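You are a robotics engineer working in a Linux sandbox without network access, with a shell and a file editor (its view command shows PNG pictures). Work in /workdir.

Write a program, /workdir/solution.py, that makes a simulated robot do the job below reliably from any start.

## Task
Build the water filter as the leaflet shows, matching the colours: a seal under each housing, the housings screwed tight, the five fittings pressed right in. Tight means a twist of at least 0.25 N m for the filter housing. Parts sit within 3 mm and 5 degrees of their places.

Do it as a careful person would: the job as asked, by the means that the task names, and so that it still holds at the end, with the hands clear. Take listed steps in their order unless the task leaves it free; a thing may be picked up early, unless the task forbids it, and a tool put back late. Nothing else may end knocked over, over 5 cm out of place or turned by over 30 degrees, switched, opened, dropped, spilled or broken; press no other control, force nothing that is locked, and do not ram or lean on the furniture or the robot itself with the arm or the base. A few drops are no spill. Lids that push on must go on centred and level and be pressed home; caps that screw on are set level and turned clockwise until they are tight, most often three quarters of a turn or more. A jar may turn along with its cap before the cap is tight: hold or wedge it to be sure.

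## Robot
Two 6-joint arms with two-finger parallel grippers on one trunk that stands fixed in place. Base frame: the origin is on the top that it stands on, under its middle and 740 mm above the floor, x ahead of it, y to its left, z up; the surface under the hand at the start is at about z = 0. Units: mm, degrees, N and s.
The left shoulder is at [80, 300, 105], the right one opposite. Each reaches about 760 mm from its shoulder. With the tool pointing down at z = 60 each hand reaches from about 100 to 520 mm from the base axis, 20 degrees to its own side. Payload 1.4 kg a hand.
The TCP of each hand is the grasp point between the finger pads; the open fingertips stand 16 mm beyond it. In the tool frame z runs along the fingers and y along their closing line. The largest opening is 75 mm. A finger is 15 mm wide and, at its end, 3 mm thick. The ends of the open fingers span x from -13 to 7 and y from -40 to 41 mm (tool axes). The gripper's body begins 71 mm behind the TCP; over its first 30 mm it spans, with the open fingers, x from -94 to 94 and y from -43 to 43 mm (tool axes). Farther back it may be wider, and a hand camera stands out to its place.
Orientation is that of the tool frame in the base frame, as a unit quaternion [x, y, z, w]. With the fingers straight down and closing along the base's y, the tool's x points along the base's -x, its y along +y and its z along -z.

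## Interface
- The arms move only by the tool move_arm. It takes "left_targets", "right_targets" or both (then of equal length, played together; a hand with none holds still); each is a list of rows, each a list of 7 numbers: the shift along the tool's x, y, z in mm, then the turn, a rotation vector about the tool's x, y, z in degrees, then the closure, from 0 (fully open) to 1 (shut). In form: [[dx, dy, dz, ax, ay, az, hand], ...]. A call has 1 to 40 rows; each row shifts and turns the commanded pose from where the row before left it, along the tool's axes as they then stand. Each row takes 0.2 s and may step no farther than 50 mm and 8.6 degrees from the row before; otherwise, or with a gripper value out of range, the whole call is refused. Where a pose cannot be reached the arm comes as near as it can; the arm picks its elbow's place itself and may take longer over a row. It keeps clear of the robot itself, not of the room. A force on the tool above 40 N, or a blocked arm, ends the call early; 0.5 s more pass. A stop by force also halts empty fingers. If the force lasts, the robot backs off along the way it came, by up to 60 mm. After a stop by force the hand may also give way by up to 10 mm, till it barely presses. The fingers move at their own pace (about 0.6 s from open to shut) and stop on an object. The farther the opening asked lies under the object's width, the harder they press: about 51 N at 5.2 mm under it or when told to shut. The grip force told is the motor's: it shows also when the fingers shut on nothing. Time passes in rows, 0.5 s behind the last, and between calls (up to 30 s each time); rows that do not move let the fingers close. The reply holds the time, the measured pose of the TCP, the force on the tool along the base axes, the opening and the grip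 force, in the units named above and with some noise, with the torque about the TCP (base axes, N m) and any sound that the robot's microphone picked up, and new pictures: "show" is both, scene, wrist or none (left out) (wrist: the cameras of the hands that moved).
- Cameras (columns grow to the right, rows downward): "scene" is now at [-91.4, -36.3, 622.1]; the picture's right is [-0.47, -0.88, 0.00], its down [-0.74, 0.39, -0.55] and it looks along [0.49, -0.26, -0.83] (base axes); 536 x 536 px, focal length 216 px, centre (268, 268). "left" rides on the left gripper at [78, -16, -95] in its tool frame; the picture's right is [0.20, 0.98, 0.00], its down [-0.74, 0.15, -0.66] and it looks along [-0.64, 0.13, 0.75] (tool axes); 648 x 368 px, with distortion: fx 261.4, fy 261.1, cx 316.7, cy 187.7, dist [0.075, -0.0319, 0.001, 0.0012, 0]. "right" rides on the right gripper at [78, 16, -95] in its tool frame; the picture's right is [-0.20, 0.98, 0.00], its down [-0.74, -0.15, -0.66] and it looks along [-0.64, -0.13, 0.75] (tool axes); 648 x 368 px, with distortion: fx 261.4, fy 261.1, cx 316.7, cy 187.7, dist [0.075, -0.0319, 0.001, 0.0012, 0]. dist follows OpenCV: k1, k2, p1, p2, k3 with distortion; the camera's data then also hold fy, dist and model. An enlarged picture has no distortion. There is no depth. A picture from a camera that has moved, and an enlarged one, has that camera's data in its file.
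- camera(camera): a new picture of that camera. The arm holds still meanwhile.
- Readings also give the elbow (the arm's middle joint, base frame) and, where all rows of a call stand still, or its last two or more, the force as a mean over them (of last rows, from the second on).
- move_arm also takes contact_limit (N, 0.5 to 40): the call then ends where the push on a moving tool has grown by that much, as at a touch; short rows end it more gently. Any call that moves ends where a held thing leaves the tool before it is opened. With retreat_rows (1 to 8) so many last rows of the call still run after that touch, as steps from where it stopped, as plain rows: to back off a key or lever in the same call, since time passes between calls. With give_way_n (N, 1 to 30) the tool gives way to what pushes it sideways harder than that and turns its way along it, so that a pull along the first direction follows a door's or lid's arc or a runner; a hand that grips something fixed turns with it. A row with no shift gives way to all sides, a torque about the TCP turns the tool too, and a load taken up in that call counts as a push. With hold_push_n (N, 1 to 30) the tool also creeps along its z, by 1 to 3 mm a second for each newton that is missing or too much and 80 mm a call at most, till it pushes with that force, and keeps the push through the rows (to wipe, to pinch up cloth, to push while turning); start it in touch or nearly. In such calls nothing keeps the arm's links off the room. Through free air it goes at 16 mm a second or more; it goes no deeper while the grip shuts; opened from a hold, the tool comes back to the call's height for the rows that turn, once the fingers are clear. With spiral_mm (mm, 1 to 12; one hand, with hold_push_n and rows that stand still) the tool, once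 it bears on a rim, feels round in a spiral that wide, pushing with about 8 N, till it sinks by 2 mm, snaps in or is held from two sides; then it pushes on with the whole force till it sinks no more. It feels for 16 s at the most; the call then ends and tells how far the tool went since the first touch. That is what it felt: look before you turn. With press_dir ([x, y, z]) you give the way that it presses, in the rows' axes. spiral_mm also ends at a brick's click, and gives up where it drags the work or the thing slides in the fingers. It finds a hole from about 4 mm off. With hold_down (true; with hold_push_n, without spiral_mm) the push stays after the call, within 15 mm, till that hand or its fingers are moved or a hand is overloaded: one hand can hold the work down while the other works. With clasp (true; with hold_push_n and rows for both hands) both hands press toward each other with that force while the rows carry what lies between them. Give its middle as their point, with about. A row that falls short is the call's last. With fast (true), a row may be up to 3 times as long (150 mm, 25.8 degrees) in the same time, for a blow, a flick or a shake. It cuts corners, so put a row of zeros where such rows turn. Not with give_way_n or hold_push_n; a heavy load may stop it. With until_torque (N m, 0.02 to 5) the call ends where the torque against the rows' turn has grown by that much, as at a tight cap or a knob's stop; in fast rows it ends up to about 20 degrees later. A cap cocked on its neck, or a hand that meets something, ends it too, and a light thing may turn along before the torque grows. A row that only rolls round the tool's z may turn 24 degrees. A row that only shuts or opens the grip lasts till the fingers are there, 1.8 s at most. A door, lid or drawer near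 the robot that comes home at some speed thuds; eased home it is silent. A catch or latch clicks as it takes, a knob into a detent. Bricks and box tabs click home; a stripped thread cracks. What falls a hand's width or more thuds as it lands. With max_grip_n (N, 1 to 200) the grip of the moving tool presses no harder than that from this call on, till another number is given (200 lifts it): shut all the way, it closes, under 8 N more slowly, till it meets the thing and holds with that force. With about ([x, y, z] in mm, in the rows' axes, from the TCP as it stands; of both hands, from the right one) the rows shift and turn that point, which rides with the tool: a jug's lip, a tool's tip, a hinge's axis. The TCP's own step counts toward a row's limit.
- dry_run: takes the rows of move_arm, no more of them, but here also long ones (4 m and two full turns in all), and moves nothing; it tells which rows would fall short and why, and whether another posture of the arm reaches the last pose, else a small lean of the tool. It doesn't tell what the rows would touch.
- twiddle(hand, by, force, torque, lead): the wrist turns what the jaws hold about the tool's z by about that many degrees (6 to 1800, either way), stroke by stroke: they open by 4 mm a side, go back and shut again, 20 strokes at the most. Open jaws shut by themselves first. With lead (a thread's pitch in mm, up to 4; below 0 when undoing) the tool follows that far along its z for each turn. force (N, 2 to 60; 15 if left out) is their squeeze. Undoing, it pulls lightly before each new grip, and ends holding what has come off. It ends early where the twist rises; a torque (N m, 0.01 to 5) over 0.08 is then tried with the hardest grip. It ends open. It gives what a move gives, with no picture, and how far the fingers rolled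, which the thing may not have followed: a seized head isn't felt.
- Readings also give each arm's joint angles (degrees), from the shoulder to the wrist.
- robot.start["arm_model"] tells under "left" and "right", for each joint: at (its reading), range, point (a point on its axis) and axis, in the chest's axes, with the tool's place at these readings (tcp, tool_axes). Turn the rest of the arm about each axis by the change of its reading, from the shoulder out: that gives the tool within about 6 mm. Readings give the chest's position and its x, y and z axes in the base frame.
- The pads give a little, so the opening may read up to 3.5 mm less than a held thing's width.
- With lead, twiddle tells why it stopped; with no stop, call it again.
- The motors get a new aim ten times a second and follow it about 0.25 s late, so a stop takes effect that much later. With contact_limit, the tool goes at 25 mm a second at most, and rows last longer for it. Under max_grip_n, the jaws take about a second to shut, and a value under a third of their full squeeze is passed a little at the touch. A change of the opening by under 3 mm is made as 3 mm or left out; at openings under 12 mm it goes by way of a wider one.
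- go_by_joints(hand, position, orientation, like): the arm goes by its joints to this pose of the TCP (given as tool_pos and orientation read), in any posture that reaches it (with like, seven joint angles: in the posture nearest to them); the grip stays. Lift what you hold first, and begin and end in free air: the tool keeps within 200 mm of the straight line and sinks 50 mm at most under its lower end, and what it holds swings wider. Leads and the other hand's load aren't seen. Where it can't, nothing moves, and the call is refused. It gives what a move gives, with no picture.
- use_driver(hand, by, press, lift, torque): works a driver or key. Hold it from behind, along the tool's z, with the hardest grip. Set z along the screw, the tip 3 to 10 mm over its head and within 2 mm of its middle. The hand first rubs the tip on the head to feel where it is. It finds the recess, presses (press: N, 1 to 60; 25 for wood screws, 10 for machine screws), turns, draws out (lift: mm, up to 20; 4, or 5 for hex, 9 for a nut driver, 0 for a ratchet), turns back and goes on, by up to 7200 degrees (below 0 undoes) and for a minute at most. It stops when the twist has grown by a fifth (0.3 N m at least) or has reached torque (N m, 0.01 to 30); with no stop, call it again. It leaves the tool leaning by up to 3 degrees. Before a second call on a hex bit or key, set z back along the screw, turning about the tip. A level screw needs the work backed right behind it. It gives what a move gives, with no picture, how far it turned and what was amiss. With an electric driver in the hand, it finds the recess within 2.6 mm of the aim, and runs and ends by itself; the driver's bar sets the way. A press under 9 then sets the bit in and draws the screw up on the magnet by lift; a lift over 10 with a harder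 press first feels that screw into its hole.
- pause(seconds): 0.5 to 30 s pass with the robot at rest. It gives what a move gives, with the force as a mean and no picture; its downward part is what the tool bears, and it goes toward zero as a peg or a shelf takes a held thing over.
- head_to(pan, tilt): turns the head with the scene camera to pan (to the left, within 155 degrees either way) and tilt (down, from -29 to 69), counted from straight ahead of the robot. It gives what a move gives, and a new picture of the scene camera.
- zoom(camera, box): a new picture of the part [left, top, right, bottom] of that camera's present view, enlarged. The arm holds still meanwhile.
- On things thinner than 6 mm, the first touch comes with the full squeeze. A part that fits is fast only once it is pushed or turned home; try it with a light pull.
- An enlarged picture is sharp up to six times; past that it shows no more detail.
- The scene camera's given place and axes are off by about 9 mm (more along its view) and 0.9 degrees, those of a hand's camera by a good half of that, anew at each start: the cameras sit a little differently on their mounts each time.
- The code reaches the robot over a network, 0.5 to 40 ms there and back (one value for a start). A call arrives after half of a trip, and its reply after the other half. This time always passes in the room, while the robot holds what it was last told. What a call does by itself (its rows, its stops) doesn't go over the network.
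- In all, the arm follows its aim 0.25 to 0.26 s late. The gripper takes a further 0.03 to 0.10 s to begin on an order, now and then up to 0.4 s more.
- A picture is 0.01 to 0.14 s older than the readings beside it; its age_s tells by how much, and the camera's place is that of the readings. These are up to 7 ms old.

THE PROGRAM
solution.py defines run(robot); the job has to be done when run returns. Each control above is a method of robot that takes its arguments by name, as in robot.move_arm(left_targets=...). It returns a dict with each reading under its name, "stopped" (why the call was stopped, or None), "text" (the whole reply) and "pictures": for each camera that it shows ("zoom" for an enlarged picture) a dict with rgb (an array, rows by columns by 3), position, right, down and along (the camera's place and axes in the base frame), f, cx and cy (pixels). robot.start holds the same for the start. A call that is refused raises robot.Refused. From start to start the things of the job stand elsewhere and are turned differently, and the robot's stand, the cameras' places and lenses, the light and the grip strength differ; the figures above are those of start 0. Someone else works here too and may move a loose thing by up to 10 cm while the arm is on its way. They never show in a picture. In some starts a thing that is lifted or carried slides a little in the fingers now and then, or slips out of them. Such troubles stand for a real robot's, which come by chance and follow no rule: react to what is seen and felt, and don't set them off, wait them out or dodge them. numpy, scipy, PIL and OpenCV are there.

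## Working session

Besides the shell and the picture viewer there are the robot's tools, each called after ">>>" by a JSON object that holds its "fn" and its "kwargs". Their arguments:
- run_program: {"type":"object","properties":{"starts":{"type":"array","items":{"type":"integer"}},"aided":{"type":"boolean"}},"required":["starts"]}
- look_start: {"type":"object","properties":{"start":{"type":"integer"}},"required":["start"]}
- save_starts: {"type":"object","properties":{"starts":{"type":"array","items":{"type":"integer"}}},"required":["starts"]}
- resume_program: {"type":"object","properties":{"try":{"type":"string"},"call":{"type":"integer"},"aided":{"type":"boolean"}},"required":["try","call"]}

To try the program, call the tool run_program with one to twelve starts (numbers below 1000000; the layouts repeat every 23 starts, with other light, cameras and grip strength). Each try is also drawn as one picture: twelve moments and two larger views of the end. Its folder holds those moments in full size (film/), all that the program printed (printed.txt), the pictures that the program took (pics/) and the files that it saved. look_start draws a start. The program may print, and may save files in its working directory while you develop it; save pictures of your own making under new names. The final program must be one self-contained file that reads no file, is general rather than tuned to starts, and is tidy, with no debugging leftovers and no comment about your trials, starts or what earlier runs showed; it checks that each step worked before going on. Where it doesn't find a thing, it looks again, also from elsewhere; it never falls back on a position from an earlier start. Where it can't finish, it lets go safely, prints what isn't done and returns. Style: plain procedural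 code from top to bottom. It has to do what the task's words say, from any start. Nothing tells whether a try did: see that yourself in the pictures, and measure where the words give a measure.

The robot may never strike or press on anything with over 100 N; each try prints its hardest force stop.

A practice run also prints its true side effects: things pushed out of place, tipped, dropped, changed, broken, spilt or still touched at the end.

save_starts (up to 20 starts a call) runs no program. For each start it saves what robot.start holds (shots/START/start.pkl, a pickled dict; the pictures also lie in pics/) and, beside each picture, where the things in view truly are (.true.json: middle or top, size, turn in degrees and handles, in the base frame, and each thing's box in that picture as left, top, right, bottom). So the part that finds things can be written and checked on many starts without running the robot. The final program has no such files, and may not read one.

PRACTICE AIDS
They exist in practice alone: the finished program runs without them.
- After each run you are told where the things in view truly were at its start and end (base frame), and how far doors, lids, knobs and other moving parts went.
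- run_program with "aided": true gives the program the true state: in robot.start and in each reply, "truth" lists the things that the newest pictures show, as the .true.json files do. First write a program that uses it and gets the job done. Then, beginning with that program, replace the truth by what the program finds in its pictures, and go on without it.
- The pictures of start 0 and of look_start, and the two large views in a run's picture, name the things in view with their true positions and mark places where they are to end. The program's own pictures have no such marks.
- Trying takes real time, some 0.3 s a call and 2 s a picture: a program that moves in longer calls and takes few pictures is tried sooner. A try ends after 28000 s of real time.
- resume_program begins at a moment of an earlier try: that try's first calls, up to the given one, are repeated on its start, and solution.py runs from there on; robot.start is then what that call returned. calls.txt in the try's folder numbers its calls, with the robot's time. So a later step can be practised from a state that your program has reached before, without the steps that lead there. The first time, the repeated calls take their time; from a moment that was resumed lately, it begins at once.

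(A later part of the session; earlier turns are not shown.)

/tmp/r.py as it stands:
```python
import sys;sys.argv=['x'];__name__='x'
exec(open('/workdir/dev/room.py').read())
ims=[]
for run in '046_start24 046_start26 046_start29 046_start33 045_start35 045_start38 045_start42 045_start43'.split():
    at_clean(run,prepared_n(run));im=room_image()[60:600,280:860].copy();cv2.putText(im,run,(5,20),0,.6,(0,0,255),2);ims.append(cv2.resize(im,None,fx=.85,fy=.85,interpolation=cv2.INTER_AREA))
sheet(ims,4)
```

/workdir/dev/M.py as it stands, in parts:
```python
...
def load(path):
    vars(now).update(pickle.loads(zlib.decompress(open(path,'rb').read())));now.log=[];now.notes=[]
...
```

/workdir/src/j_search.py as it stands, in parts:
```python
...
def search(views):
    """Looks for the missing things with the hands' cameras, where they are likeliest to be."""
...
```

```bash
cd /workdir; sed -n '/prepared/,/done bung/p' runs/049_start48/trace.txt | cut -c1-240 | tail -42; echo; sed -n '/held gauge/,/done gauge/p' runs/049_start33/trace.txt | cut -c1-200;  sed -n '/held bung/,/done bung/p' runs/049_start33/trace.txt | cut -c1-200; ls runs/049_start48
```

```text
  off 97 base 0.72 [-0.8 -0.7  0.8] [ 0.8  2.7 28.1] [0.  0.1] [-2.8  4.4 -1.1]
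  held 99 0.67 [ 0.2 -0.  -0.3] 0.1 19.2
  off 99 base 0.68 [-0.5 -0.2  0.8] [ 1.   0.7 24.7] [-0.4 -0.1] [-1.5  4.4 -1. ]
STOP 104  [ 0.1  0.2 -0.9] [-70.9  50.6 -14.4  13.7  -7.3   6.6] [-0.3  6.1  3.7 10.   1.3  0.2]
Setback: the left arm was stopped in row 19 (left hand): the arm was blocked
   at 104 ['insert', 'drive', 'send']
  held 105 0.60 [-0.   0.  -1.9] 0.4 19.2
Setback: the bung has to be brought in anew
   at 106 ['complete', 'mount', 'bring']
  held 107 0.54 [ 0.   0.  -0.3] 0.2 19.2
SEAT 109 bung 17.7 45
== 109 held bung cpu 88 t 323
  travel 110 9.3 [ 1.6 -5.8 -0.3]
  held 111 0.69 [-0.1 -0.1  1. ] 0.1 19.2
  off 111 base 0.69 [-0.1  0.3  0.6] [-0.7  0.9 17.5] [ 0.7 -1.2] [ 1.6 -5.8 -0.3]
  held 113 0.69 [-0.   0.   0.3] 0.3 19.2
  off 113 base 0.69 [-0.1  0.3  0.5] [-1.3  0.6 15.2] [ 0.3 -1.2] [ 1.7 -5.1  0.6]
STOP 118  [ 0.9 -1.1  0.9] [-78.3  53.5 -20.4  18.2  22.8 -13.8] [-0.1  5.4  2.8  9.  -2.5 -0. ]
Setback: the left arm was stopped in row 21 (left hand): the arm was blocked
   at 118 ['insert', 'drive', 'send']
  held 119 0.43 [-0.3 -0.2  0.3] 0.4 19.2
  measured 122 0.78 base 0.57 [ 0.1 -0.1  6.4  0.3  0.3 41.1] True
== 122 mounted bung cpu 89 t 348
PRESS 122 2.0 right [ 0.2  0.  -1. ] [-4.3  0.  30.6]
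  push 133 16 False [-1.1 -0.2 -0.6] [ 1.3  1.3 19.3]
  push 134 20 False [-1.4 -0.4 -0.1] [ 3.  -0.1 21.3]
  push 135 25 False [-1.7 -2.7  2.9] [-1.3 -2.2 26.5]
  push 136 30 False [-2.4 -2.1  2.5] [ 2.2  0.3 24.1]
  push 137 34 False [-2.6 -2.5  3. ] [ 0.4  0.9 28.2]
  push 138 38 False [-2.8 -2.7  3.2] [ 0.   1.2 30.9]
  measured 142 0.86 base 0.63 [-0.   0.1  4.3  0.2  0.  42.6] True
Setback: the bung is not pressed home
   at 142 ['complete', 'press']
PRESS 142 7.1 right [ 0.2  0.  -1. ] [-4.3  0.  30.6]
  push 148 16 False [-1.   0.2 -0.5] [ 1.5  1.4 16.1]
  push 149 20 False [-1.6  0.8  1.2] [-0.6  2.  22.2]
  push 150 25 False [-1.8  0.6  1.1] [-1.6  0.8 22.7]
  push 151 30 False [-2.5  2.3  2.5] [ 2.2 -1.5 22. ]
  push 152 34 False [-2.7  2.7  3. ] [ 0.9 -1.1 27. ]
  push 153 38 False [-2.6  3.3  3.3] [ 0.5 -1.  31.4]
  measured 157 0.83 base 0.70 [ 0.1 -0.   1.1  0.2 -0.1 43. ] True
== 157 done bung cpu 93 t 422

== 173 held gauge cpu 185 t 515
  held 175 0.89 [ 0.1 -0.   0.1] 0.3 32.4
  off 175 base 0.54 [-1.  -0.3 -0.1] [ 2.7  0.3 28.6] [-0.1  0.2] [2.  2.  1.4]
  held 177 0.90 [-0.  -0.   0.1] 0.0 32.4
  off 177 base 0.53 [-1.3 -0.3 -0.3] [ 1.5 -0.5 22.9] [-0.   0.2] [1.5 2.5 0.1]
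  held 183 0.83 [ 0.  0. -0.] 0.1 32.4
  off 183 base 0.57 [-2.   0.6 -1.2] [-0.3  0.8  3.8] [ 0.4 -0.5] [-1.3  1.6 14. ]
  push 184 16 True [-1.6  0.4  0.5] [-0.4 -1.5 18. ]
  measured 188 0.84 base 0.56 [   0.1   -0.     1.6    1.3    0.4 -148.2] True
== 188 mounted gauge cpu 188 t 546
== 188 done gauge cpu 188 t 546
== 90 held bung cpu 52 t 229
  held 92 0.80 [-0.1  0.2  0.2] 0.1 19.9
  off 92 base 0.72 [ 0.6 -1.9 -0.3] [-2.   1.6 24.9] [0.5 0. ] [-0.1  0.   1.6]
  held 94 0.70 [ 0.  0. -0.] 0.0 19.9
  off 94 base 0.71 [ 0.5 -1.9 -0.1] [-1.5  0.2 19.6] [0.4 0.1] [0.  0.  1.6]
  held 98 0.60 [-0.1  0.   0.2] 0.0 19.7
  off 98 base 0.72 [-0.6 -1.9 -2.7] [-0.1 -0.1  7.4] [-0.2 -1.1] [-3.8 -1.  14. ]
  measured 102 0.73 base 0.81 [  0.1  -0.1   4.3   0.4   0.  -42.5] True
== 102 mounted bung cpu 54 t 254
PRESS 102 2.0 right [ 0.2  0.  -1. ] [-4.3  0.  30.6]
  push 110 16 False [-0.6 -0.  -0.6] [ 1.7  0.6 19.2]
  push 111 20 False [-0.7 -0.4 -0.3] [ 1.4  0.2 20.3]
  push 112 25 False [-1.7 -2.6  2. ] [ 2.   1.  22.6]
  push 113 30 False [-2.  -2.1  1.9] [ 0.4  3.3 23.3]
  push 114 34 False [-2.7 -2.7  2.7] [ 2.4  2.7 27.6]
  push 115 38 False [-2.6 -2.8  3.9] [-3.1  0.8 33.8]
  measured 119 0.82 base 0.61 [ -0.    0.1   4.7  -0.3   0.  -47.6] True
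Setback: the bung is not pressed home
   at 119 ['complete', 'press']
PRESS 119 7.8 right [-0.  0. -1.] [ 0.   0.  37.5]
  push 125 16 False [-1.2  0.4 -2. ] [ 1.4  0.1 18.8]
  push 126 20 False [-1.3  2.4  1.2] [-1.6  1.2 21.1]
  push 127 25 False [-2.1  2.   1. ] [-2.5 -0.2 21.9]
  push 128 30 False [-2.4  3.   2.1] [ 0.1  2.6 24.2]
  push 129 34 True [-2.6  3.5  4.6] [ 0.1  0.7 23.9]
  measured 133 0.75 base 0.56 [  0.1  -0.   -0.5   0.2   0.3 -48.9] True
== 133 done bung cpu 56 t 311
calls.txt
film
film.png
log.pkl
pics
printed.txt
solution.py
state_109.pkl
state_122.pkl
state_157.pkl
state_324.pkl
state_340.pkl
state_384.pkl
state_401.pkl
state_446.pkl
state_459.pkl
state_475.pkl
state_514.pkl
state_540.pkl
state_567.pkl
state_580.pkl
state_70.pkl
state_95.pkl
trace.txt
```

```bash
cd /workdir; cat > /tmp/t3.py <<'E'
import glob,pickle,re,collections
C=collections.Counter()
for d in sorted(glob.glob('/workdir/runs/04[589]_*')):
    log,notes=pickle.load(open(d+'/log.pkl','rb'))
    s=[(i+1,[l for l in x[2]['text'].split('\n') if re.search('sound|heard|snap|click|thud|crack',l)]) for i,x in enumerate(log) if x]
    s=[(i,t) for i,t in s if t]
    for i,t in s: C[t[0][:70]]+=1
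    tr=open(d+'/trace.txt').read()
    dn=re.findall(r'== (\d+) done (bung|gauge|elbow|spout|knob)',tr)[:5]
    print(d[-12:],'snaps',[i for i,t in s if 'snap' in t[0]],'done',[int(a) for a,b in dn])
print(C)
E
python /tmp/t3.py
```

```text
/045_start35 snaps [675, 698, 762, 804, 890] done [679, 702, 781, 829, 900]
/045_start36 snaps [713, 738, 889, 942, 1039] done [717, 742, 918, 947, 1043]
/045_start37 snaps [] done []
/045_start38 snaps [687, 980, 1052, 1109, 1201] done [691, 984, 1088, 1134, 1205]
/045_start39 snaps [703, 728, 804, 863, 925] done [707, 732, 839, 889, 929]
/045_start40 snaps [747, 791, 872] done [751, 795, 888]
/045_start41 snaps [663, 686, 741, 791] done [667, 690, 766, 826]
/045_start42 snaps [631, 939, 1000, 1054, 1119] done [635, 943, 1029, 1079, 1123]
/045_start43 snaps [] done []
/045_start44 snaps [600, 630, 684, 727, 779] done [604, 634, 702, 743, 783]
/045_start45 snaps [610, 660, 711, 761, 881] done [614, 664, 736, 798, 885]
/045_start46 snaps [660, 704, 764, 919] done [627, 664, 740, 853, 923]
/048_start47 snaps [685] done [689]
/048_start48 snaps [730, 771, 1306, 1383, 1544] done [734, 775, 1346, 1455, 1548]
/048_start49 snaps [659, 705, 1169, 1215, 1275] done [663, 709, 1185, 1237, 1279]
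/048_start50 snaps [] done []
/048_start51 snaps [715, 742] done [719, 746]
/048_start52 snaps [741, 797, 853, 905, 966] done [745, 801, 882, 927, 970]
/048_start53 snaps [657, 685, 1481, 1526, 1633] done [661, 689, 1500, 1558, 1643]
/048_start54 snaps [731, 792, 1152, 1191, 1250] done [735, 796, 1166, 1209, 1254]
/048_start55 snaps [913] done [893, 917]
/048_start56 snaps [642] done [646]
/048_start57 snaps [663, 689, 1089, 1147, 1217] done [667, 693, 1125, 1166, 1223]
/048_start58 snaps [775, 798] done [779, 802]
/049_start24 snaps [114, 251, 334, 388, 469] done [118, 255, 363, 423, 473]
/049_start33 snaps [129, 184, 534, 591] done [133, 188, 507, 550, 595]
/049_start43 snaps [102, 129, 239, 294, 392] done [106, 133, 272, 337, 396]
/049_start47 snaps [109, 173, 259, 308, 399] done [113, 177, 287, 342, 403]
/049_start48 snaps [336, 409, 471, 576] done [157, 340, 446, 514, 580]
/049_start51 snaps [93, 119, 242, 324, 432] done [97, 123, 288, 377, 436]
/049_start54 snaps [132, 173, 308, 370, 443] done [136, 177, 345, 403, 449]
/049_start55 snaps [133, 157, 270, 332, 424] done [137, 161, 307, 366, 428]
/049_start56 snaps [105, 173, 526, 690] done [109, 177, 500, 597, 699]
/049_start58 snaps [118, 142, 198, 252, 341] done [122, 146, 228, 287, 345]
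/049_start70 snaps [124, 309, 400, 501] done [128, 235, 376, 429, 511]
/049_start79 snaps [90, 136, 485, 585] done [94, 140, 462, 539, 589]
Counter({'heard: snap': 138, 'heard: thud': 3})
```

```bash
cd /workdir; for r in 045_start46 048_start55; do echo $r; sed -n '/held bung/,/done bung/p' runs/$r/trace.txt | grep -v "held \|seen" | cut -c1-160 | tail -34; done; cat > /tmp/t4.py <<'E'
import glob,pickle,re,collections,numpy as np
R=collections.defaultdict(list)
for d in sorted(glob.glob('/workdir/runs/04[589]_*')):
    log,notes=pickle.load(open(d+'/log.pkl','rb'))
    tr=open(d+'/trace.txt').read()
    dn=[(int(a),b) for a,b in re.findall(r'== (\d+) done (bung|gauge|elbow|spout|knob)',tr)]
    for i,x in enumerate(log):
        if x and 'heard: snap' in x[2]['text']:
            kind=next((b for a,b in dn if a>i),'?');h=[k for k in x[1] if 'targets' in k][0].split('_')[0]
            R[kind].append(round(max(np.linalg.norm(log[j][2][h+'_ft_force']) for j in (i-1,i) if h+'_ft_force' in log[j][2])))
for k,v in R.items(): print(k,sorted(v))
E
python /tmp/t4.py
```

```text
045_start46
  off 600 base 0.62 [ 0.3 -0.7 -0.1] [-0.4  1.9 28.2] [-0.5  0.2] [-0.3  1.5  1.3]
  off 602 base 0.63 [-0.3  0.2 -0. ] [ 0.6 -0.7 23. ] [-0.2  0. ] [0.4 2.9 0.5]
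  off 606 base 0.63 [-0.9  1.7 -2.9] [-0.4  1.   5. ] [ 0.6 -0.3] [-1.3  1.5 12. ]
  measured 610 0.74 base 0.60 [-0.1  0.   5.   0.1 -0.2 30.7]
== 610 mounted bung cpu 102 t 1205
PRESS 610 1.9 right [ 0.2  0.  -1. ] [-4.3  0.  30.6]
  push 618 16 False [-0.8 -0.3 -0.1] [-0.2  1.1 18.3]
  push 619 20 False [-0.1 -0.9 -0. ] [ 1.  -1.3 21.1]
  push 620 25 False [-1.7 -2.   4.3] [-0.5  0.6 23.3]
  push 621 30 False [-1.7 -2.1  3.7] [ 3.4  0.4 20.7]
  push 622 34 False [-1.7 -3.4  5. ] [ 1.6 -0.5 23.9]
  push 623 38 False [-2.2 -3.5  5.3] [ 2.  -0.5 26.3]
  measured 627 0.87 base 0.56 [-0.1  0.1  1.5  0.1 -0.3 30.1]
== 627 done bung cpu 105 t 1237
048_start55
  measured 835 0.16 base 0.65 [  -0.    -0.     5.    -0.     0.  -140.5] True
Setback: the bung is not pressed home
   at 835 ['complete', 'press']
PRESS 835 13.9 right [-0.  0. -1.] [ 0.  0. 35.]
  push 841 16 False [-0.8  1.2 -3.3] [-0.4  0.  20.9]
  push 842 20 False [-0.7  3.2 -0.6] [-0.3  1.8 24.2]
  push 843 25 False [-0.7  3.3 -0.1] [-1.5  1.6 28.6]
  push 844 30 False [-1.4  3.4  0.2] [-2.   0.5 33.3]
  push 845 33 False [-1.8  3.6  0.4] [-3.8  1.6 36. ]
  measured 849 0.41 base 0.54 [   0.    -0.    -2.    -0.    -0.  -136.2] True
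  measured 851 0.28 base 0.71 [  -0.    -0.     4.6   -0.    -0.  -141.3] True
  measured 853 0.18 base 0.77 [  -0.1   -0.1   11.8   -0.    -0.1 -144.1] True
  measured 855 0.14 base 0.74 [  -0.    -0.     5.8   -0.    -0.  -143.9] True
Setback: the bung is not pressed home
   at 855 ['complete', 'press']
PRESS 856 15.1 left [ 0.2  0.  -1. ] [-3.8  0.  27.7]
  push 864 16 False [-5.2 -0.1  3.2] [-1.1  1.2 13.5]
  push 865 20 False [-6.3 -0.9  4.2] [-1.3  3.2 18.8]
  push 866 25 False [-7.4 -1.6  5.9] [ 0.4  0.1 20.9]
  push 867 30 False [-8.5 -1.6  7.2] [-0.9 -2.4 25.4]
  push 868 34 False [-10.2  -1.7  13. ] [-0.1 -1.8 29.1]
STOP 869  [-0.8 -2.4  4. ] [-76.4  57.8 -26.7  77.6  -6.4 108.3] [  0.6  12.4   7.    6.3 -14.7  -0.6]
Setback: the left arm was stopped in row 4 (left hand): the arm was blocked
   at 869 ['complete', 'press', 'push_home', 'drive', 'send']
PRESS 872 17.9 right [-0.  0. -1.] [ 0.  0. 35.]
  drift 874 [-1.7 -0.  -0.3  0.3  1.2  0.3]
  push 883 16 False [-1.9  2.6 -2.5] [-4.2  2.1 23. ]
  push 884 20 False [-1.9  4.3 -0.4] [-2.8  2.7 25.9]
  push 885 25 False [-2.2  4.4  0. ] [-3.4  1.3 28.5]
  push 886 30 False [-2.6  4.8  0.4] [-4.  1. 33.]
  push 887 33 False [-2.9  4.9  0.6] [-2.8  1.3 36.7]
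  measured 891 0.24 base 0.53 [  -0.    -0.     0.6    0.     0.  -142.9] True
  measured 893 0.56 base 0.70 [   0.     0.1   -2.1   -0.2   -0.3 -139.3] True
== 893 done bung cpu 175 t 1823
bung [15, 17, 17, 18, 18, 19, 19, 19, 20, 20, 20, 21, 21, 22, 22, 22, 22, 22, 22, 22, 23, 23, 24, 24, 24, 25, 25, 27, 28, 31]
gauge [16, 18, 18, 18, 18, 18, 19, 19, 20, 21, 22, 22, 22, 22, 22, 23, 23, 23, 24, 24, 24, 25, 25, 26, 27, 27, 27, 28, 28, 30]
elbow [17, 18, 19, 20, 20, 21, 21, 21, 21, 21, 21, 21, 22, 22, 22, 23, 23, 24, 25, 26, 26, 26, 27, 27, 30]
spout [15, 16, 17, 17, 17, 18, 19, 20, 20, 20, 20, 20, 21, 21, 21, 21, 22, 22, 22, 22, 22, 23, 23, 24, 24, 24, 26]
knob [17, 17, 18, 19, 19, 19, 19, 19, 19, 20, 20, 21, 21, 22, 22, 22, 22, 23, 23, 23, 24, 24, 25, 26, 27, 33]
```

```bash
cd /workdir; cat dev/resume.py dev/debug.py dev/ed.py build.py; cat > /tmp/t5.py <<'E'
import glob,pickle,re,collections,numpy as np
R=collections.defaultdict(list)
for d in sorted(glob.glob('/workdir/runs/04[589]_*')):
    L=open(d+'/trace.txt').read().split('\n');seen=set()
    for i,l in enumerate(L):
        m=re.match(r'== (\d+) done (bung|gauge|elbow|spout|knob)',l)
        if m and m[2] not in seen:
            seen.add(m[2]);x=[k for k in L[max(0,i-3):i] if 'measured' in k]
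            if x: R[m[2]].append(float(x[-1].split('[')[1].split()[2]))
    n=[(l.split()[1],l.split()[3]) for l in L if l.startswith('PRESS')]
    if n: print(d[-12:],n)
for k,v in R.items(): print(k,sorted(v))
E
python /tmp/t5.py
```

```text
# usage: resume.py RUNFOLDER CALL [step] : builds a solution.py that goes on from a checkpoint
import sys,os,glob
d=glob.glob('/workdir/runs/'+sys.argv[1]+'*')[0] if not os.path.isdir('/workdir/runs/'+sys.argv[1]) else '/workdir/runs/'+sys.argv[1]
n=sys.argv[2];count=int(sys.argv[3]) if len(sys.argv)>3 else 99
open('/tmp/r.py','w').write(f'''
def go(robot):
    restore(robot,'{d}/state_{n}.pkl')
    del now.seats[{count}:]
    {sys.argv[4] if len(sys.argv)>4 else 'pass'}
    attempt(build)
    for seat in now.seats: print('Not done:',seat.kind)
    for hand in SIDE: attempt(park, hand)
def run(robot):
    quietly(lambda: go(robot))
''')
os.system('cd /workdir && python build.py /tmp/r.py')
print(os.path.basename(d),n)


import pickle, time, traceback, zlib
cv2.setNumThreads(1)
np.set_printoptions(precision=1, suppress=True, linewidth=200)


def angle_between(a, b):
    return np.arccos(np.clip((a * b).sum(-1), -1, 1))


def state():
    d = {k: v for k, v in vars(now).items() if k not in ('robot', 'log', 'notes')}
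    if 'scene' in d:
        d['scene'] = {k: v for k, v in d['scene'].items() if k not in ('image', 'screens', 'known')}
    return zlib.compress(pickle.dumps(d), 1)


def checkpoint(name=''):
    n = len(now.log)
    open(f'state_{n}.pkl', 'wb').write(state())
    print('==', n, name, 'cpu %.0f' % time.process_time(), 't %.0f' % max([l[2].get('time_s', 0) for l in now.log if l] + [0]), flush=True)


def dump():
    pickle.dump((now.log, now.notes), open('log.pkl', 'wb'))


def restore(robot, path):
    vars(now).update(pickle.loads(zlib.decompress(open(path, 'rb').read())))
    now.robot, now.notes = robot, []
    vars(now).setdefault('stale', False), vars(now).setdefault('tints', {}), vars(now).setdefault('failures', []), vars(now).setdefault('goal', ('right', np.eye(4)))
    [vars(t).setdefault('doubtful', t.kind == 'housing' and not t.seat and t.pose is not None) for t in now.things], [vars(a).setdefault('width', a.opening) for a in now.arms.values()]
    for seat in now.seats:
        vars(seat).update(vars(seat_for(seat.kind, seat.colour)), **{k: v for k, v in vars(seat).items() if k in ('thing', 'snapped', 'turned', 'hand', 'sits', 'tight')})
    now.log = [None] * int(path.split('_')[-1][:-4])
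    take_readings(robot.start)


def quietly(job):
    """Sends the debug prints to trace.txt and shows only the setbacks."""
    import sys
    out, sys.stdout = sys.stdout, open('trace.txt', 'w', buffering=1)
    try:
        job()
    except BaseException:
        print('CRASH', ' | '.join(l.strip() for l in traceback.format_exc().splitlines() if not set(l) <= set(' ~^'))[-600:])
    finally:
        sys.stdout = out
        dump()
        lines = [l for l in open('trace.txt') if l.startswith(('Setback', 'Not done', 'CRASH'))]
        print(''.join([l[9:] for l in lines if l.startswith('Setback')][:6] + [l for l in lines if l.startswith('Not')][:1] + [l for l in lines if l.startswith('CRASH')]), 'calls', len(now.log), 'cpu %.0f' % time.process_time())


if 'run' in globals():
    real_run = run

    def run(robot):
        quietly(lambda: real_run(robot))
import glob as _g
def _p(f): return _g.glob('/workdir/src/'+f+'*')[0]
def sub(f,a,b,n=1):
    s=open(_p(f)).read();assert s.count(a)==1 or (n==0 and a in s),(f,s.count(a),a);open(_p(f),'w').write(s.replace(a,b))
def redef(f,name,text):
    import re
    s=open(_p(f)).read();m=re.search(r'^def '+name+r'\(.*?(?=^\n\n\S|\Z)',s,re.S|re.M);assert m,name
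    open(_p(f),'w').write(s[:m.start()]+text.strip('\n')+'\n'+s[m.end():])
import sys,glob
final='--final' in sys.argv
extra=[a for a in sys.argv[1:] if not a.startswith('--')]
src=''.join(open(f).read() for f in sorted(glob.glob('/workdir/src/*.py')))
if final:
    src=''.join(l for l in src.splitlines(True) if not l.rstrip().endswith('#dbg'))
else:
    src=src.replace('import cv2\n','import os\nos.environ["OMP_NUM_THREADS"]=os.environ["OPENBLAS_NUM_THREADS"]="1"\nimport cv2\n',1)+open('/workdir/dev/debug.py').read()
for f in extra: src+='\n'+open(f).read()
open('/workdir/solution.py','w').write(src)
compile(src,'solution.py','exec');print(len(src.splitlines()),'lines')
/045_start35 [('665', 'right'), ('750', 'right')]
/045_start38 [('677', 'right'), ('1043', 'left')]
/045_start39 [('693', 'right'), ('795', 'left')]
/045_start40 [('862', 'right'), ('981', 'right')]
/045_start41 [('649', 'right'), ('732', 'left')]
/045_start42 [('621', 'right'), ('929', 'right'), ('989', 'right')]
/045_start44 [('675', 'right')]
/045_start45 [('600', 'right'), ('702', 'left')]
/045_start46 [('610', 'right'), ('650', 'right'), ('895', 'left'), ('909', 'right')]
/048_start48 [('704', 'right'), ('724', 'right'), ('1297', 'right'), ('1374', 'right'), ('1535', 'right')]
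/048_start49 [('651', 'right'), ('1156', 'left')]
/048_start52 [('731', 'right'), ('843', 'right')]
/048_start53 [('721', 'right'), ('1470', 'left')]
/048_start54 [('719', 'right'), ('1140', 'right')]
/048_start55 [('729', 'right'), ('751', 'left'), ('771', 'right'), ('797', 'left'), ('812', 'right'), ('835', 'right'), ('856', 'left'), ('872', 'right')]
/048_start57 [('1097', 'right')]
/048_start58 [('765', 'right')]
/049_start24 [('324', 'right')]
/049_start33 [('102', 'right'), ('119', 'right')]
/049_start47 [('247', 'right')]
/049_start48 [('122', 'right'), ('142', 'right'), ('401', 'right'), ('567', 'right')]
/049_start51 [('230', 'right'), ('317', 'right')]
/049_start54 [('122', 'right'), ('297', 'right')]
/049_start55 [('124', 'right'), ('255', 'right')]
/049_start56 [('82', 'right'), ('99', 'right'), ('678', 'right')]
/049_start58 [('109', 'right'), ('188', 'right')]
/049_start70 [('114', 'right'), ('299', 'right')]
/049_start79 [('81', 'right')]
bung [-2.1, -2.1, -1.8, -1.8, -1.8, -1.6, -1.3, -1.2, -0.9, -0.9, -0.7, -0.7, -0.6, -0.5, -0.4, -0.2, -0.1, -0.1, -0.1, -0.0, 0.2, 0.2, 0.3, 0.3, 0.4, 0.5, 0.8, 1.1, 1.1, 1.3, 1.4, 1.5, 1.5]
gauge [-0.4, -0.2, -0.1, -0.1, 0.0, -0.0, -0.0, 0.0, 0.1, 0.1, 0.1, 0.2, 0.2, 0.2, 0.3, 0.3, 0.3, 0.3, 0.4, 0.4, 0.4, 0.4, 0.5, 0.6, 0.7, 0.7, 0.7, 0.7, 0.9, 1.6]
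elbow [-2.3, -0.5, -0.5, -0.4, -0.2, -0.1, -0.1, 0.1, 0.1, 0.2, 0.2, 0.3, 0.3, 0.4, 0.4, 0.5, 0.8, 0.8, 0.9, 0.9, 1.0, 1.0, 1.2, 1.3, 1.3]
spout [-1.3, -1.2, -1.1, -1.1, -1.1, -0.9, -0.9, -0.8, -0.7, -0.7, -0.5, -0.5, -0.4, -0.3, -0.2, -0.1, 0.2, 0.4, 0.4, 0.6, 0.7, 0.9, 1.0, 1.0, 1.1, 1.2, 1.3]
knob [0.1, 0.1, 0.1, 0.3, 0.3, 0.3, 0.3, 0.3, 0.4, 0.6, 0.8, 1.8, 1.9, 2.1, 2.1, 2.6, 2.7, 2.7, 2.9, 2.9, 3.2, 3.2, 3.2, 3.5, 3.8, 5.6]
```

```bash
cd /workdir; cat > /tmp/t6.py <<'E'
import glob,pickle,re,collections,numpy as np
np.set_printoptions(precision=2,suppress=True,linewidth=200)
for r,a,b in (('049_start48',130,140),('049_start48',145,155),('049_start33',107,116),('049_start33',122,130),('049_start58',114,119),('049_start70',119,125),('049_start79',86,91)):
    d='/workdir/runs/'+r;log,notes=pickle.load(open(d+'/log.pkl','rb'));print(r)
    for i in range(a,b):
        x=log[i][2]
        if 'right_opening' in x: print('  ',i+1,x['right_tool_pos'],x['right_opening'],x['right_grip_force'],x['right_ft_force'],x['right_wrist_torque'],np.array(x['right_joint angles'])[[0,1,3,4,5,6]],'SNAP'*('snap' in x['text']))
E
python /tmp/t6.py
```

```text
049_start48
   131 [247.6, -314.1, 68.8] 35.7 0.0 [1.1, -0.8, 1.9] [0.03, 0.03, 0.02] [-27.4 -16.6 134.2  65.   79.3  82.1] 
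   132 [248.3, -314.3, 68.8] 19.6 53.2 [0.8, -1.1, 3.0] [-0.01, 0.05, 0.05] [-27.4 -16.7 134.3  64.7  79.3  82.4] 
   133 [247.5, -316.5, 64.5] 19.6 53.0 [1.3, 1.3, 19.3] [-0.1, 0.13, 0.01] [-27.9 -16.6 135.2  63.7  79.6  82.1] 
   134 [247.3, -316.6, 64.1] 19.6 53.0 [3.0, -0.1, 21.3] [-0.11, 0.32, 0.11] [-27.9 -17.1 135.5  63.4  79.6  82.3] 
   135 [245.2, -314.8, 61.0] 19.6 53.2 [-1.3, -2.2, 26.5] [-0.04, 0.09, 0.02] [-27.4 -16.4 135.8  63.4  79.8  82.4] 
   136 [245.5, -315.7, 61.2] 19.6 53.0 [2.2, 0.3, 24.1] [0.01, 0.25, 0.01] [-27.5 -16.6 135.8  63.3  80.   82.4] 
   137 [245.1, -315.7, 60.7] 19.6 52.7 [0.4, 0.9, 28.2] [-0.01, 0.26, 0.01] [-27.5 -16.6 135.9  63.3  80.2  82.5] 
   138 [244.8, -315.9, 60.4] 19.6 53.0 [0.0, 1.2, 30.9] [0.01, 0.23, -0.04] [-27.4 -16.6 135.9  63.3  80.3  82.6] 
   139 [248.7, -314.2, 66.0] 19.6 53.2 [-1.8, 0.8, 0.5] [-0.01, 0.14, -0.03] [-27.2 -17.3 135.3  63.5  79.4  82.5] 
   140 [249.5, -314.9, 65.9] 35.7 0.0 [-0.5, 1.0, -0.7] [0.02, 0.05, -0.08] [-27.4 -17.3 135.3  63.3  79.3  82.5] 
049_start48
   146 [245.2, -316.0, 65.7] 35.7 0.0 [0.2, -0.5, 1.0] [0.03, 0.07, -0.03] [ 17.3 -18.2 135.6  64.2  99.4 -84.2] 
   147 [246.1, -315.7, 65.3] 19.9 53.2 [1.0, 0.2, 2.0] [0.01, 0.04, -0.04] [ 17.3 -18.  135.6  64.   99.4 -84.3] 
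   148 [245.0, -315.0, 62.8] 19.9 52.8 [1.5, 1.4, 16.1] [0.02, 0.07, 0.01] [ 17.5 -18.4 136.3  63.4  99.3 -84.3] 
   149 [244.2, -315.7, 61.0] 19.9 52.7 [-0.6, 2.0, 22.2] [0.02, 0.01, -0.01] [ 17.2 -18.  136.5  63.2  99.  -84.5] 
   150 [244.3, -315.5, 61.0] 19.9 52.9 [-1.6, 0.8, 22.7] [-0.05, -0.02, 0.09] [ 17.  -17.9 136.3  63.3  98.7 -84.4] 
   151 [242.7, -314.5, 59.7] 19.9 53.3 [2.2, -1.5, 22.0] [0.01, 0.11, 0.07] [ 17.3 -18.  136.7  63.2  98.6 -84.3] 
   152 [242.3, -314.5, 59.2] 19.9 52.9 [0.9, -1.1, 27.0] [0.0, 0.03, 0.09] [ 17.3 -18.  136.8  63.2  98.5 -84.3] 
   153 [241.8, -314.8, 58.9] 19.9 52.8 [0.5, -1.0, 31.4] [-0.03, -0.09, 0.09] [ 17.1 -18.  136.8  63.3  98.4 -84.4] 
   154 [245.9, -315.7, 64.2] 19.9 53.2 [-1.4, 0.4, 1.3] [0.02, 0.03, 0.04] [ 17.4 -18.7 136.3  63.2  99.5 -84.2] 
   155 [246.3, -315.6, 64.4] 35.7 0.1 [0.8, -0.7, -1.0] [-0.02, 0.06, 0.04] [ 17.4 -18.7 136.2  63.1  99.5 -84.1] 
049_start33
   108 [261.9, -318.6, 68.4] 35.8 0.1 [-0.2, 0.4, 1.9] [0.02, 0.02, 0.02] [-26.6 -18.3 135.3  62.   79.4  93.1] 
   109 [261.8, -318.9, 68.0] 19.7 54.5 [-0.7, -0.1, 3.1] [-0.04, 0.06, 0.01] [-26.7 -18.3 135.4  61.9  79.4  93.1] 
   110 [260.3, -321.1, 64.1] 19.7 53.8 [1.7, 0.6, 19.2] [-0.05, 0.17, -0.02] [-27.  -17.9 135.9  61.4  80.   92.7] 
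   111 [260.0, -321.0, 63.8] 19.7 53.7 [1.4, 0.2, 20.3] [-0.07, 0.13, -0.05] [-27.  -18.2 136.1  61.2  80.   92.6] 
   112 [257.8, -320.4, 61.6] 19.7 54.1 [2.0, 1.0, 22.6] [-0.05, 0.11, -0.03] [-27.1 -18.3 136.7  60.9  80.   92.4] 
   113 [258.1, -320.9, 61.7] 19.7 54.5 [0.4, 3.3, 23.3] [0.0, 0.07, 0.02] [-27.2 -18.3 136.7  60.9  80.1  92.5] 
   114 [257.4, -321.1, 60.9] 19.7 53.8 [2.4, 2.7, 27.6] [-0.05, 0.13, 0.0] [-27.2 -18.3 136.9  60.9  80.2  92.6] 
   115 [257.5, -319.8, 59.4] 19.7 54.0 [-3.1, 0.8, 33.8] [0.0, -0.07, 0.0] [-26.7 -17.6 136.6  61.   80.4  92.9] 
   116 [261.9, -318.6, 65.8] 19.7 54.1 [0.9, -1.4, -0.2] [0.04, 0.15, -0.05] [-26.6 -18.4 136.   61.1  79.4  92.8] 
049_start33
   123 [260.5, -317.8, 72.1] 35.5 0.0 [0.3, 1.3, 2.1] [-0.01, 0.05, -0.01] [   6.7  -19.1  132.4   66.6   89.9 -108.8] 
   124 [260.5, -317.8, 72.1] 20.4 54.1 [-0.9, 1.8, 1.9] [-0.03, 0.05, -0.04] [   6.8  -19.   132.4   66.6   89.9 -108.8] 
   125 [259.3, -316.4, 71.0] 20.2 53.9 [1.4, 0.1, 18.8] [-0.05, 0.09, 0.1] [   6.8  -19.8  133.1   66.1   89.4 -108.6] 
   126 [257.3, -317.1, 67.5] 20.2 54.0 [-1.6, 1.2, 21.1] [-0.06, 0.04, 0.03] [   6.7  -19.4  133.6   65.9   89.3 -108.5] 
   127 [257.4, -315.5, 67.7] 20.2 54.2 [-2.5, -0.2, 21.9] [-0.06, 0.03, 0.0] [   7.2  -19.1  133.3   66.1   89.5 -108.2] 
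   128 [256.4, -316.6, 66.7] 20.2 53.4 [0.1, 2.6, 24.2] [-0.07, -0.01, -0.01] [   6.9  -19.2  133.6   66.    89.4 -108.3] 
   129 [255.8, -316.6, 64.2] 20.2 53.8 [0.1, 0.7, 23.9] [-0.16, 0.02, -0.01] [   6.7  -19.3  134.2   65.5   89.1 -108.6] SNAP
   130 [260.8, -317.0, 69.0] 20.2 54.1 [-3.5, 0.2, -5.1] [0.04, -0.07, 0.05] [   6.9  -19.9  133.8   65.    89.7 -108.6] 
049_start58
   115 [248.1, -144.9, 76.3] 35.0 0.1 [0.8, -0.3, 1.3] [-0.02, 0.05, 0.0] [ 48.1  -4.2 119.4  64.1  87.7 -77.4] 
   116 [247.8, -144.6, 76.0] 19.7 58.0 [-1.0, 0.0, 2.4] [0.04, 0.06, -0.01] [ 48.2  -4.2 119.5  64.1  87.8 -77.3] 
   117 [246.1, -144.7, 71.2] 19.7 57.9 [-1.6, 0.2, 19.2] [-0.07, 0.06, 0.03] [ 48.4  -4.2 120.5  63.   87.6 -77. ] 
   118 [245.2, -144.6, 67.5] 19.7 57.8 [-1.0, 0.4, 21.7] [-0.01, 0.01, 0.03] [ 48.5  -3.7 121.   62.4  87.5 -76.9] SNAP
   119 [248.0, -146.0, 70.2] 19.7 58.2 [-0.1, 4.3, 4.2] [-0.11, 0.03, -0.03] [ 48.1  -4.2 120.8  62.5  88.  -76.9] 
049_start70
   120 [245.3, -113.1, 75.7] 35.6 0.1 [0.2, 0.6, 1.5] [-0.08, -0.01, -0.04] [ 53.9   1.4 114.3  64.3  89.1 -72.7] 
   121 [246.0, -112.9, 75.8] 19.5 50.7 [-0.6, -0.6, 2.4] [-0.02, -0.03, -0.01] [ 53.9   1.5 114.3  64.2  89.2 -72.7] 
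   122 [244.0, -111.3, 72.8] 19.5 51.2 [1.3, -0.7, 19.2] [-0.03, 0.11, 0.04] [ 54.3   1.5 114.9  63.4  89.  -72.5] 
   123 [244.0, -111.3, 70.9] 19.5 51.0 [1.2, -0.3, 22.6] [-0.03, 0.1, -0.01] [ 54.3   1.5 115.3  62.9  89.1 -72.4] 
   124 [243.2, -111.6, 66.1] 19.5 51.0 [2.2, -0.7, 22.5] [-0.03, 0.11, -0.02] [ 54.4   2.  115.9  62.4  89.  -72.8] SNAP
   125 [244.5, -112.3, 70.2] 19.5 51.2 [0.0, -3.1, -5.6] [-0.04, 0.03, 0.05] [ 54.3   1.5 115.5  62.8  89.4 -72.7] 
049_start79
   87 [260.2, -318.9, 70.3] 35.4 0.1 [0.2, -0.8, 1.5] [0.09, 0.02, 0.05] [-26.8 -15.5 133.   63.3  79.4  84.4] 
   88 [261.2, -319.1, 70.4] 19.5 54.1 [-1.4, -1.5, 2.4] [0.06, -0.03, 0.01] [-26.8 -15.4 132.9  63.   79.4  84.4] 
   89 [260.3, -320.5, 64.7] 19.5 53.7 [0.4, -2.6, 17.8] [0.09, 0.1, 0.05] [-26.8 -15.3 133.9  61.9  80.   84.7] 
   90 [259.5, -320.6, 62.3] 19.5 53.9 [1.2, -0.3, 21.5] [0.04, 0.17, -0.09] [-26.8 -15.  134.3  61.5  80.1  84.6] SNAP
   91 [261.3, -319.6, 65.4] 19.5 53.9 [-2.0, 1.1, 0.9] [0.05, 0.01, -0.11] [-26.9 -15.4 134.   61.7  79.5  84.5] 
```

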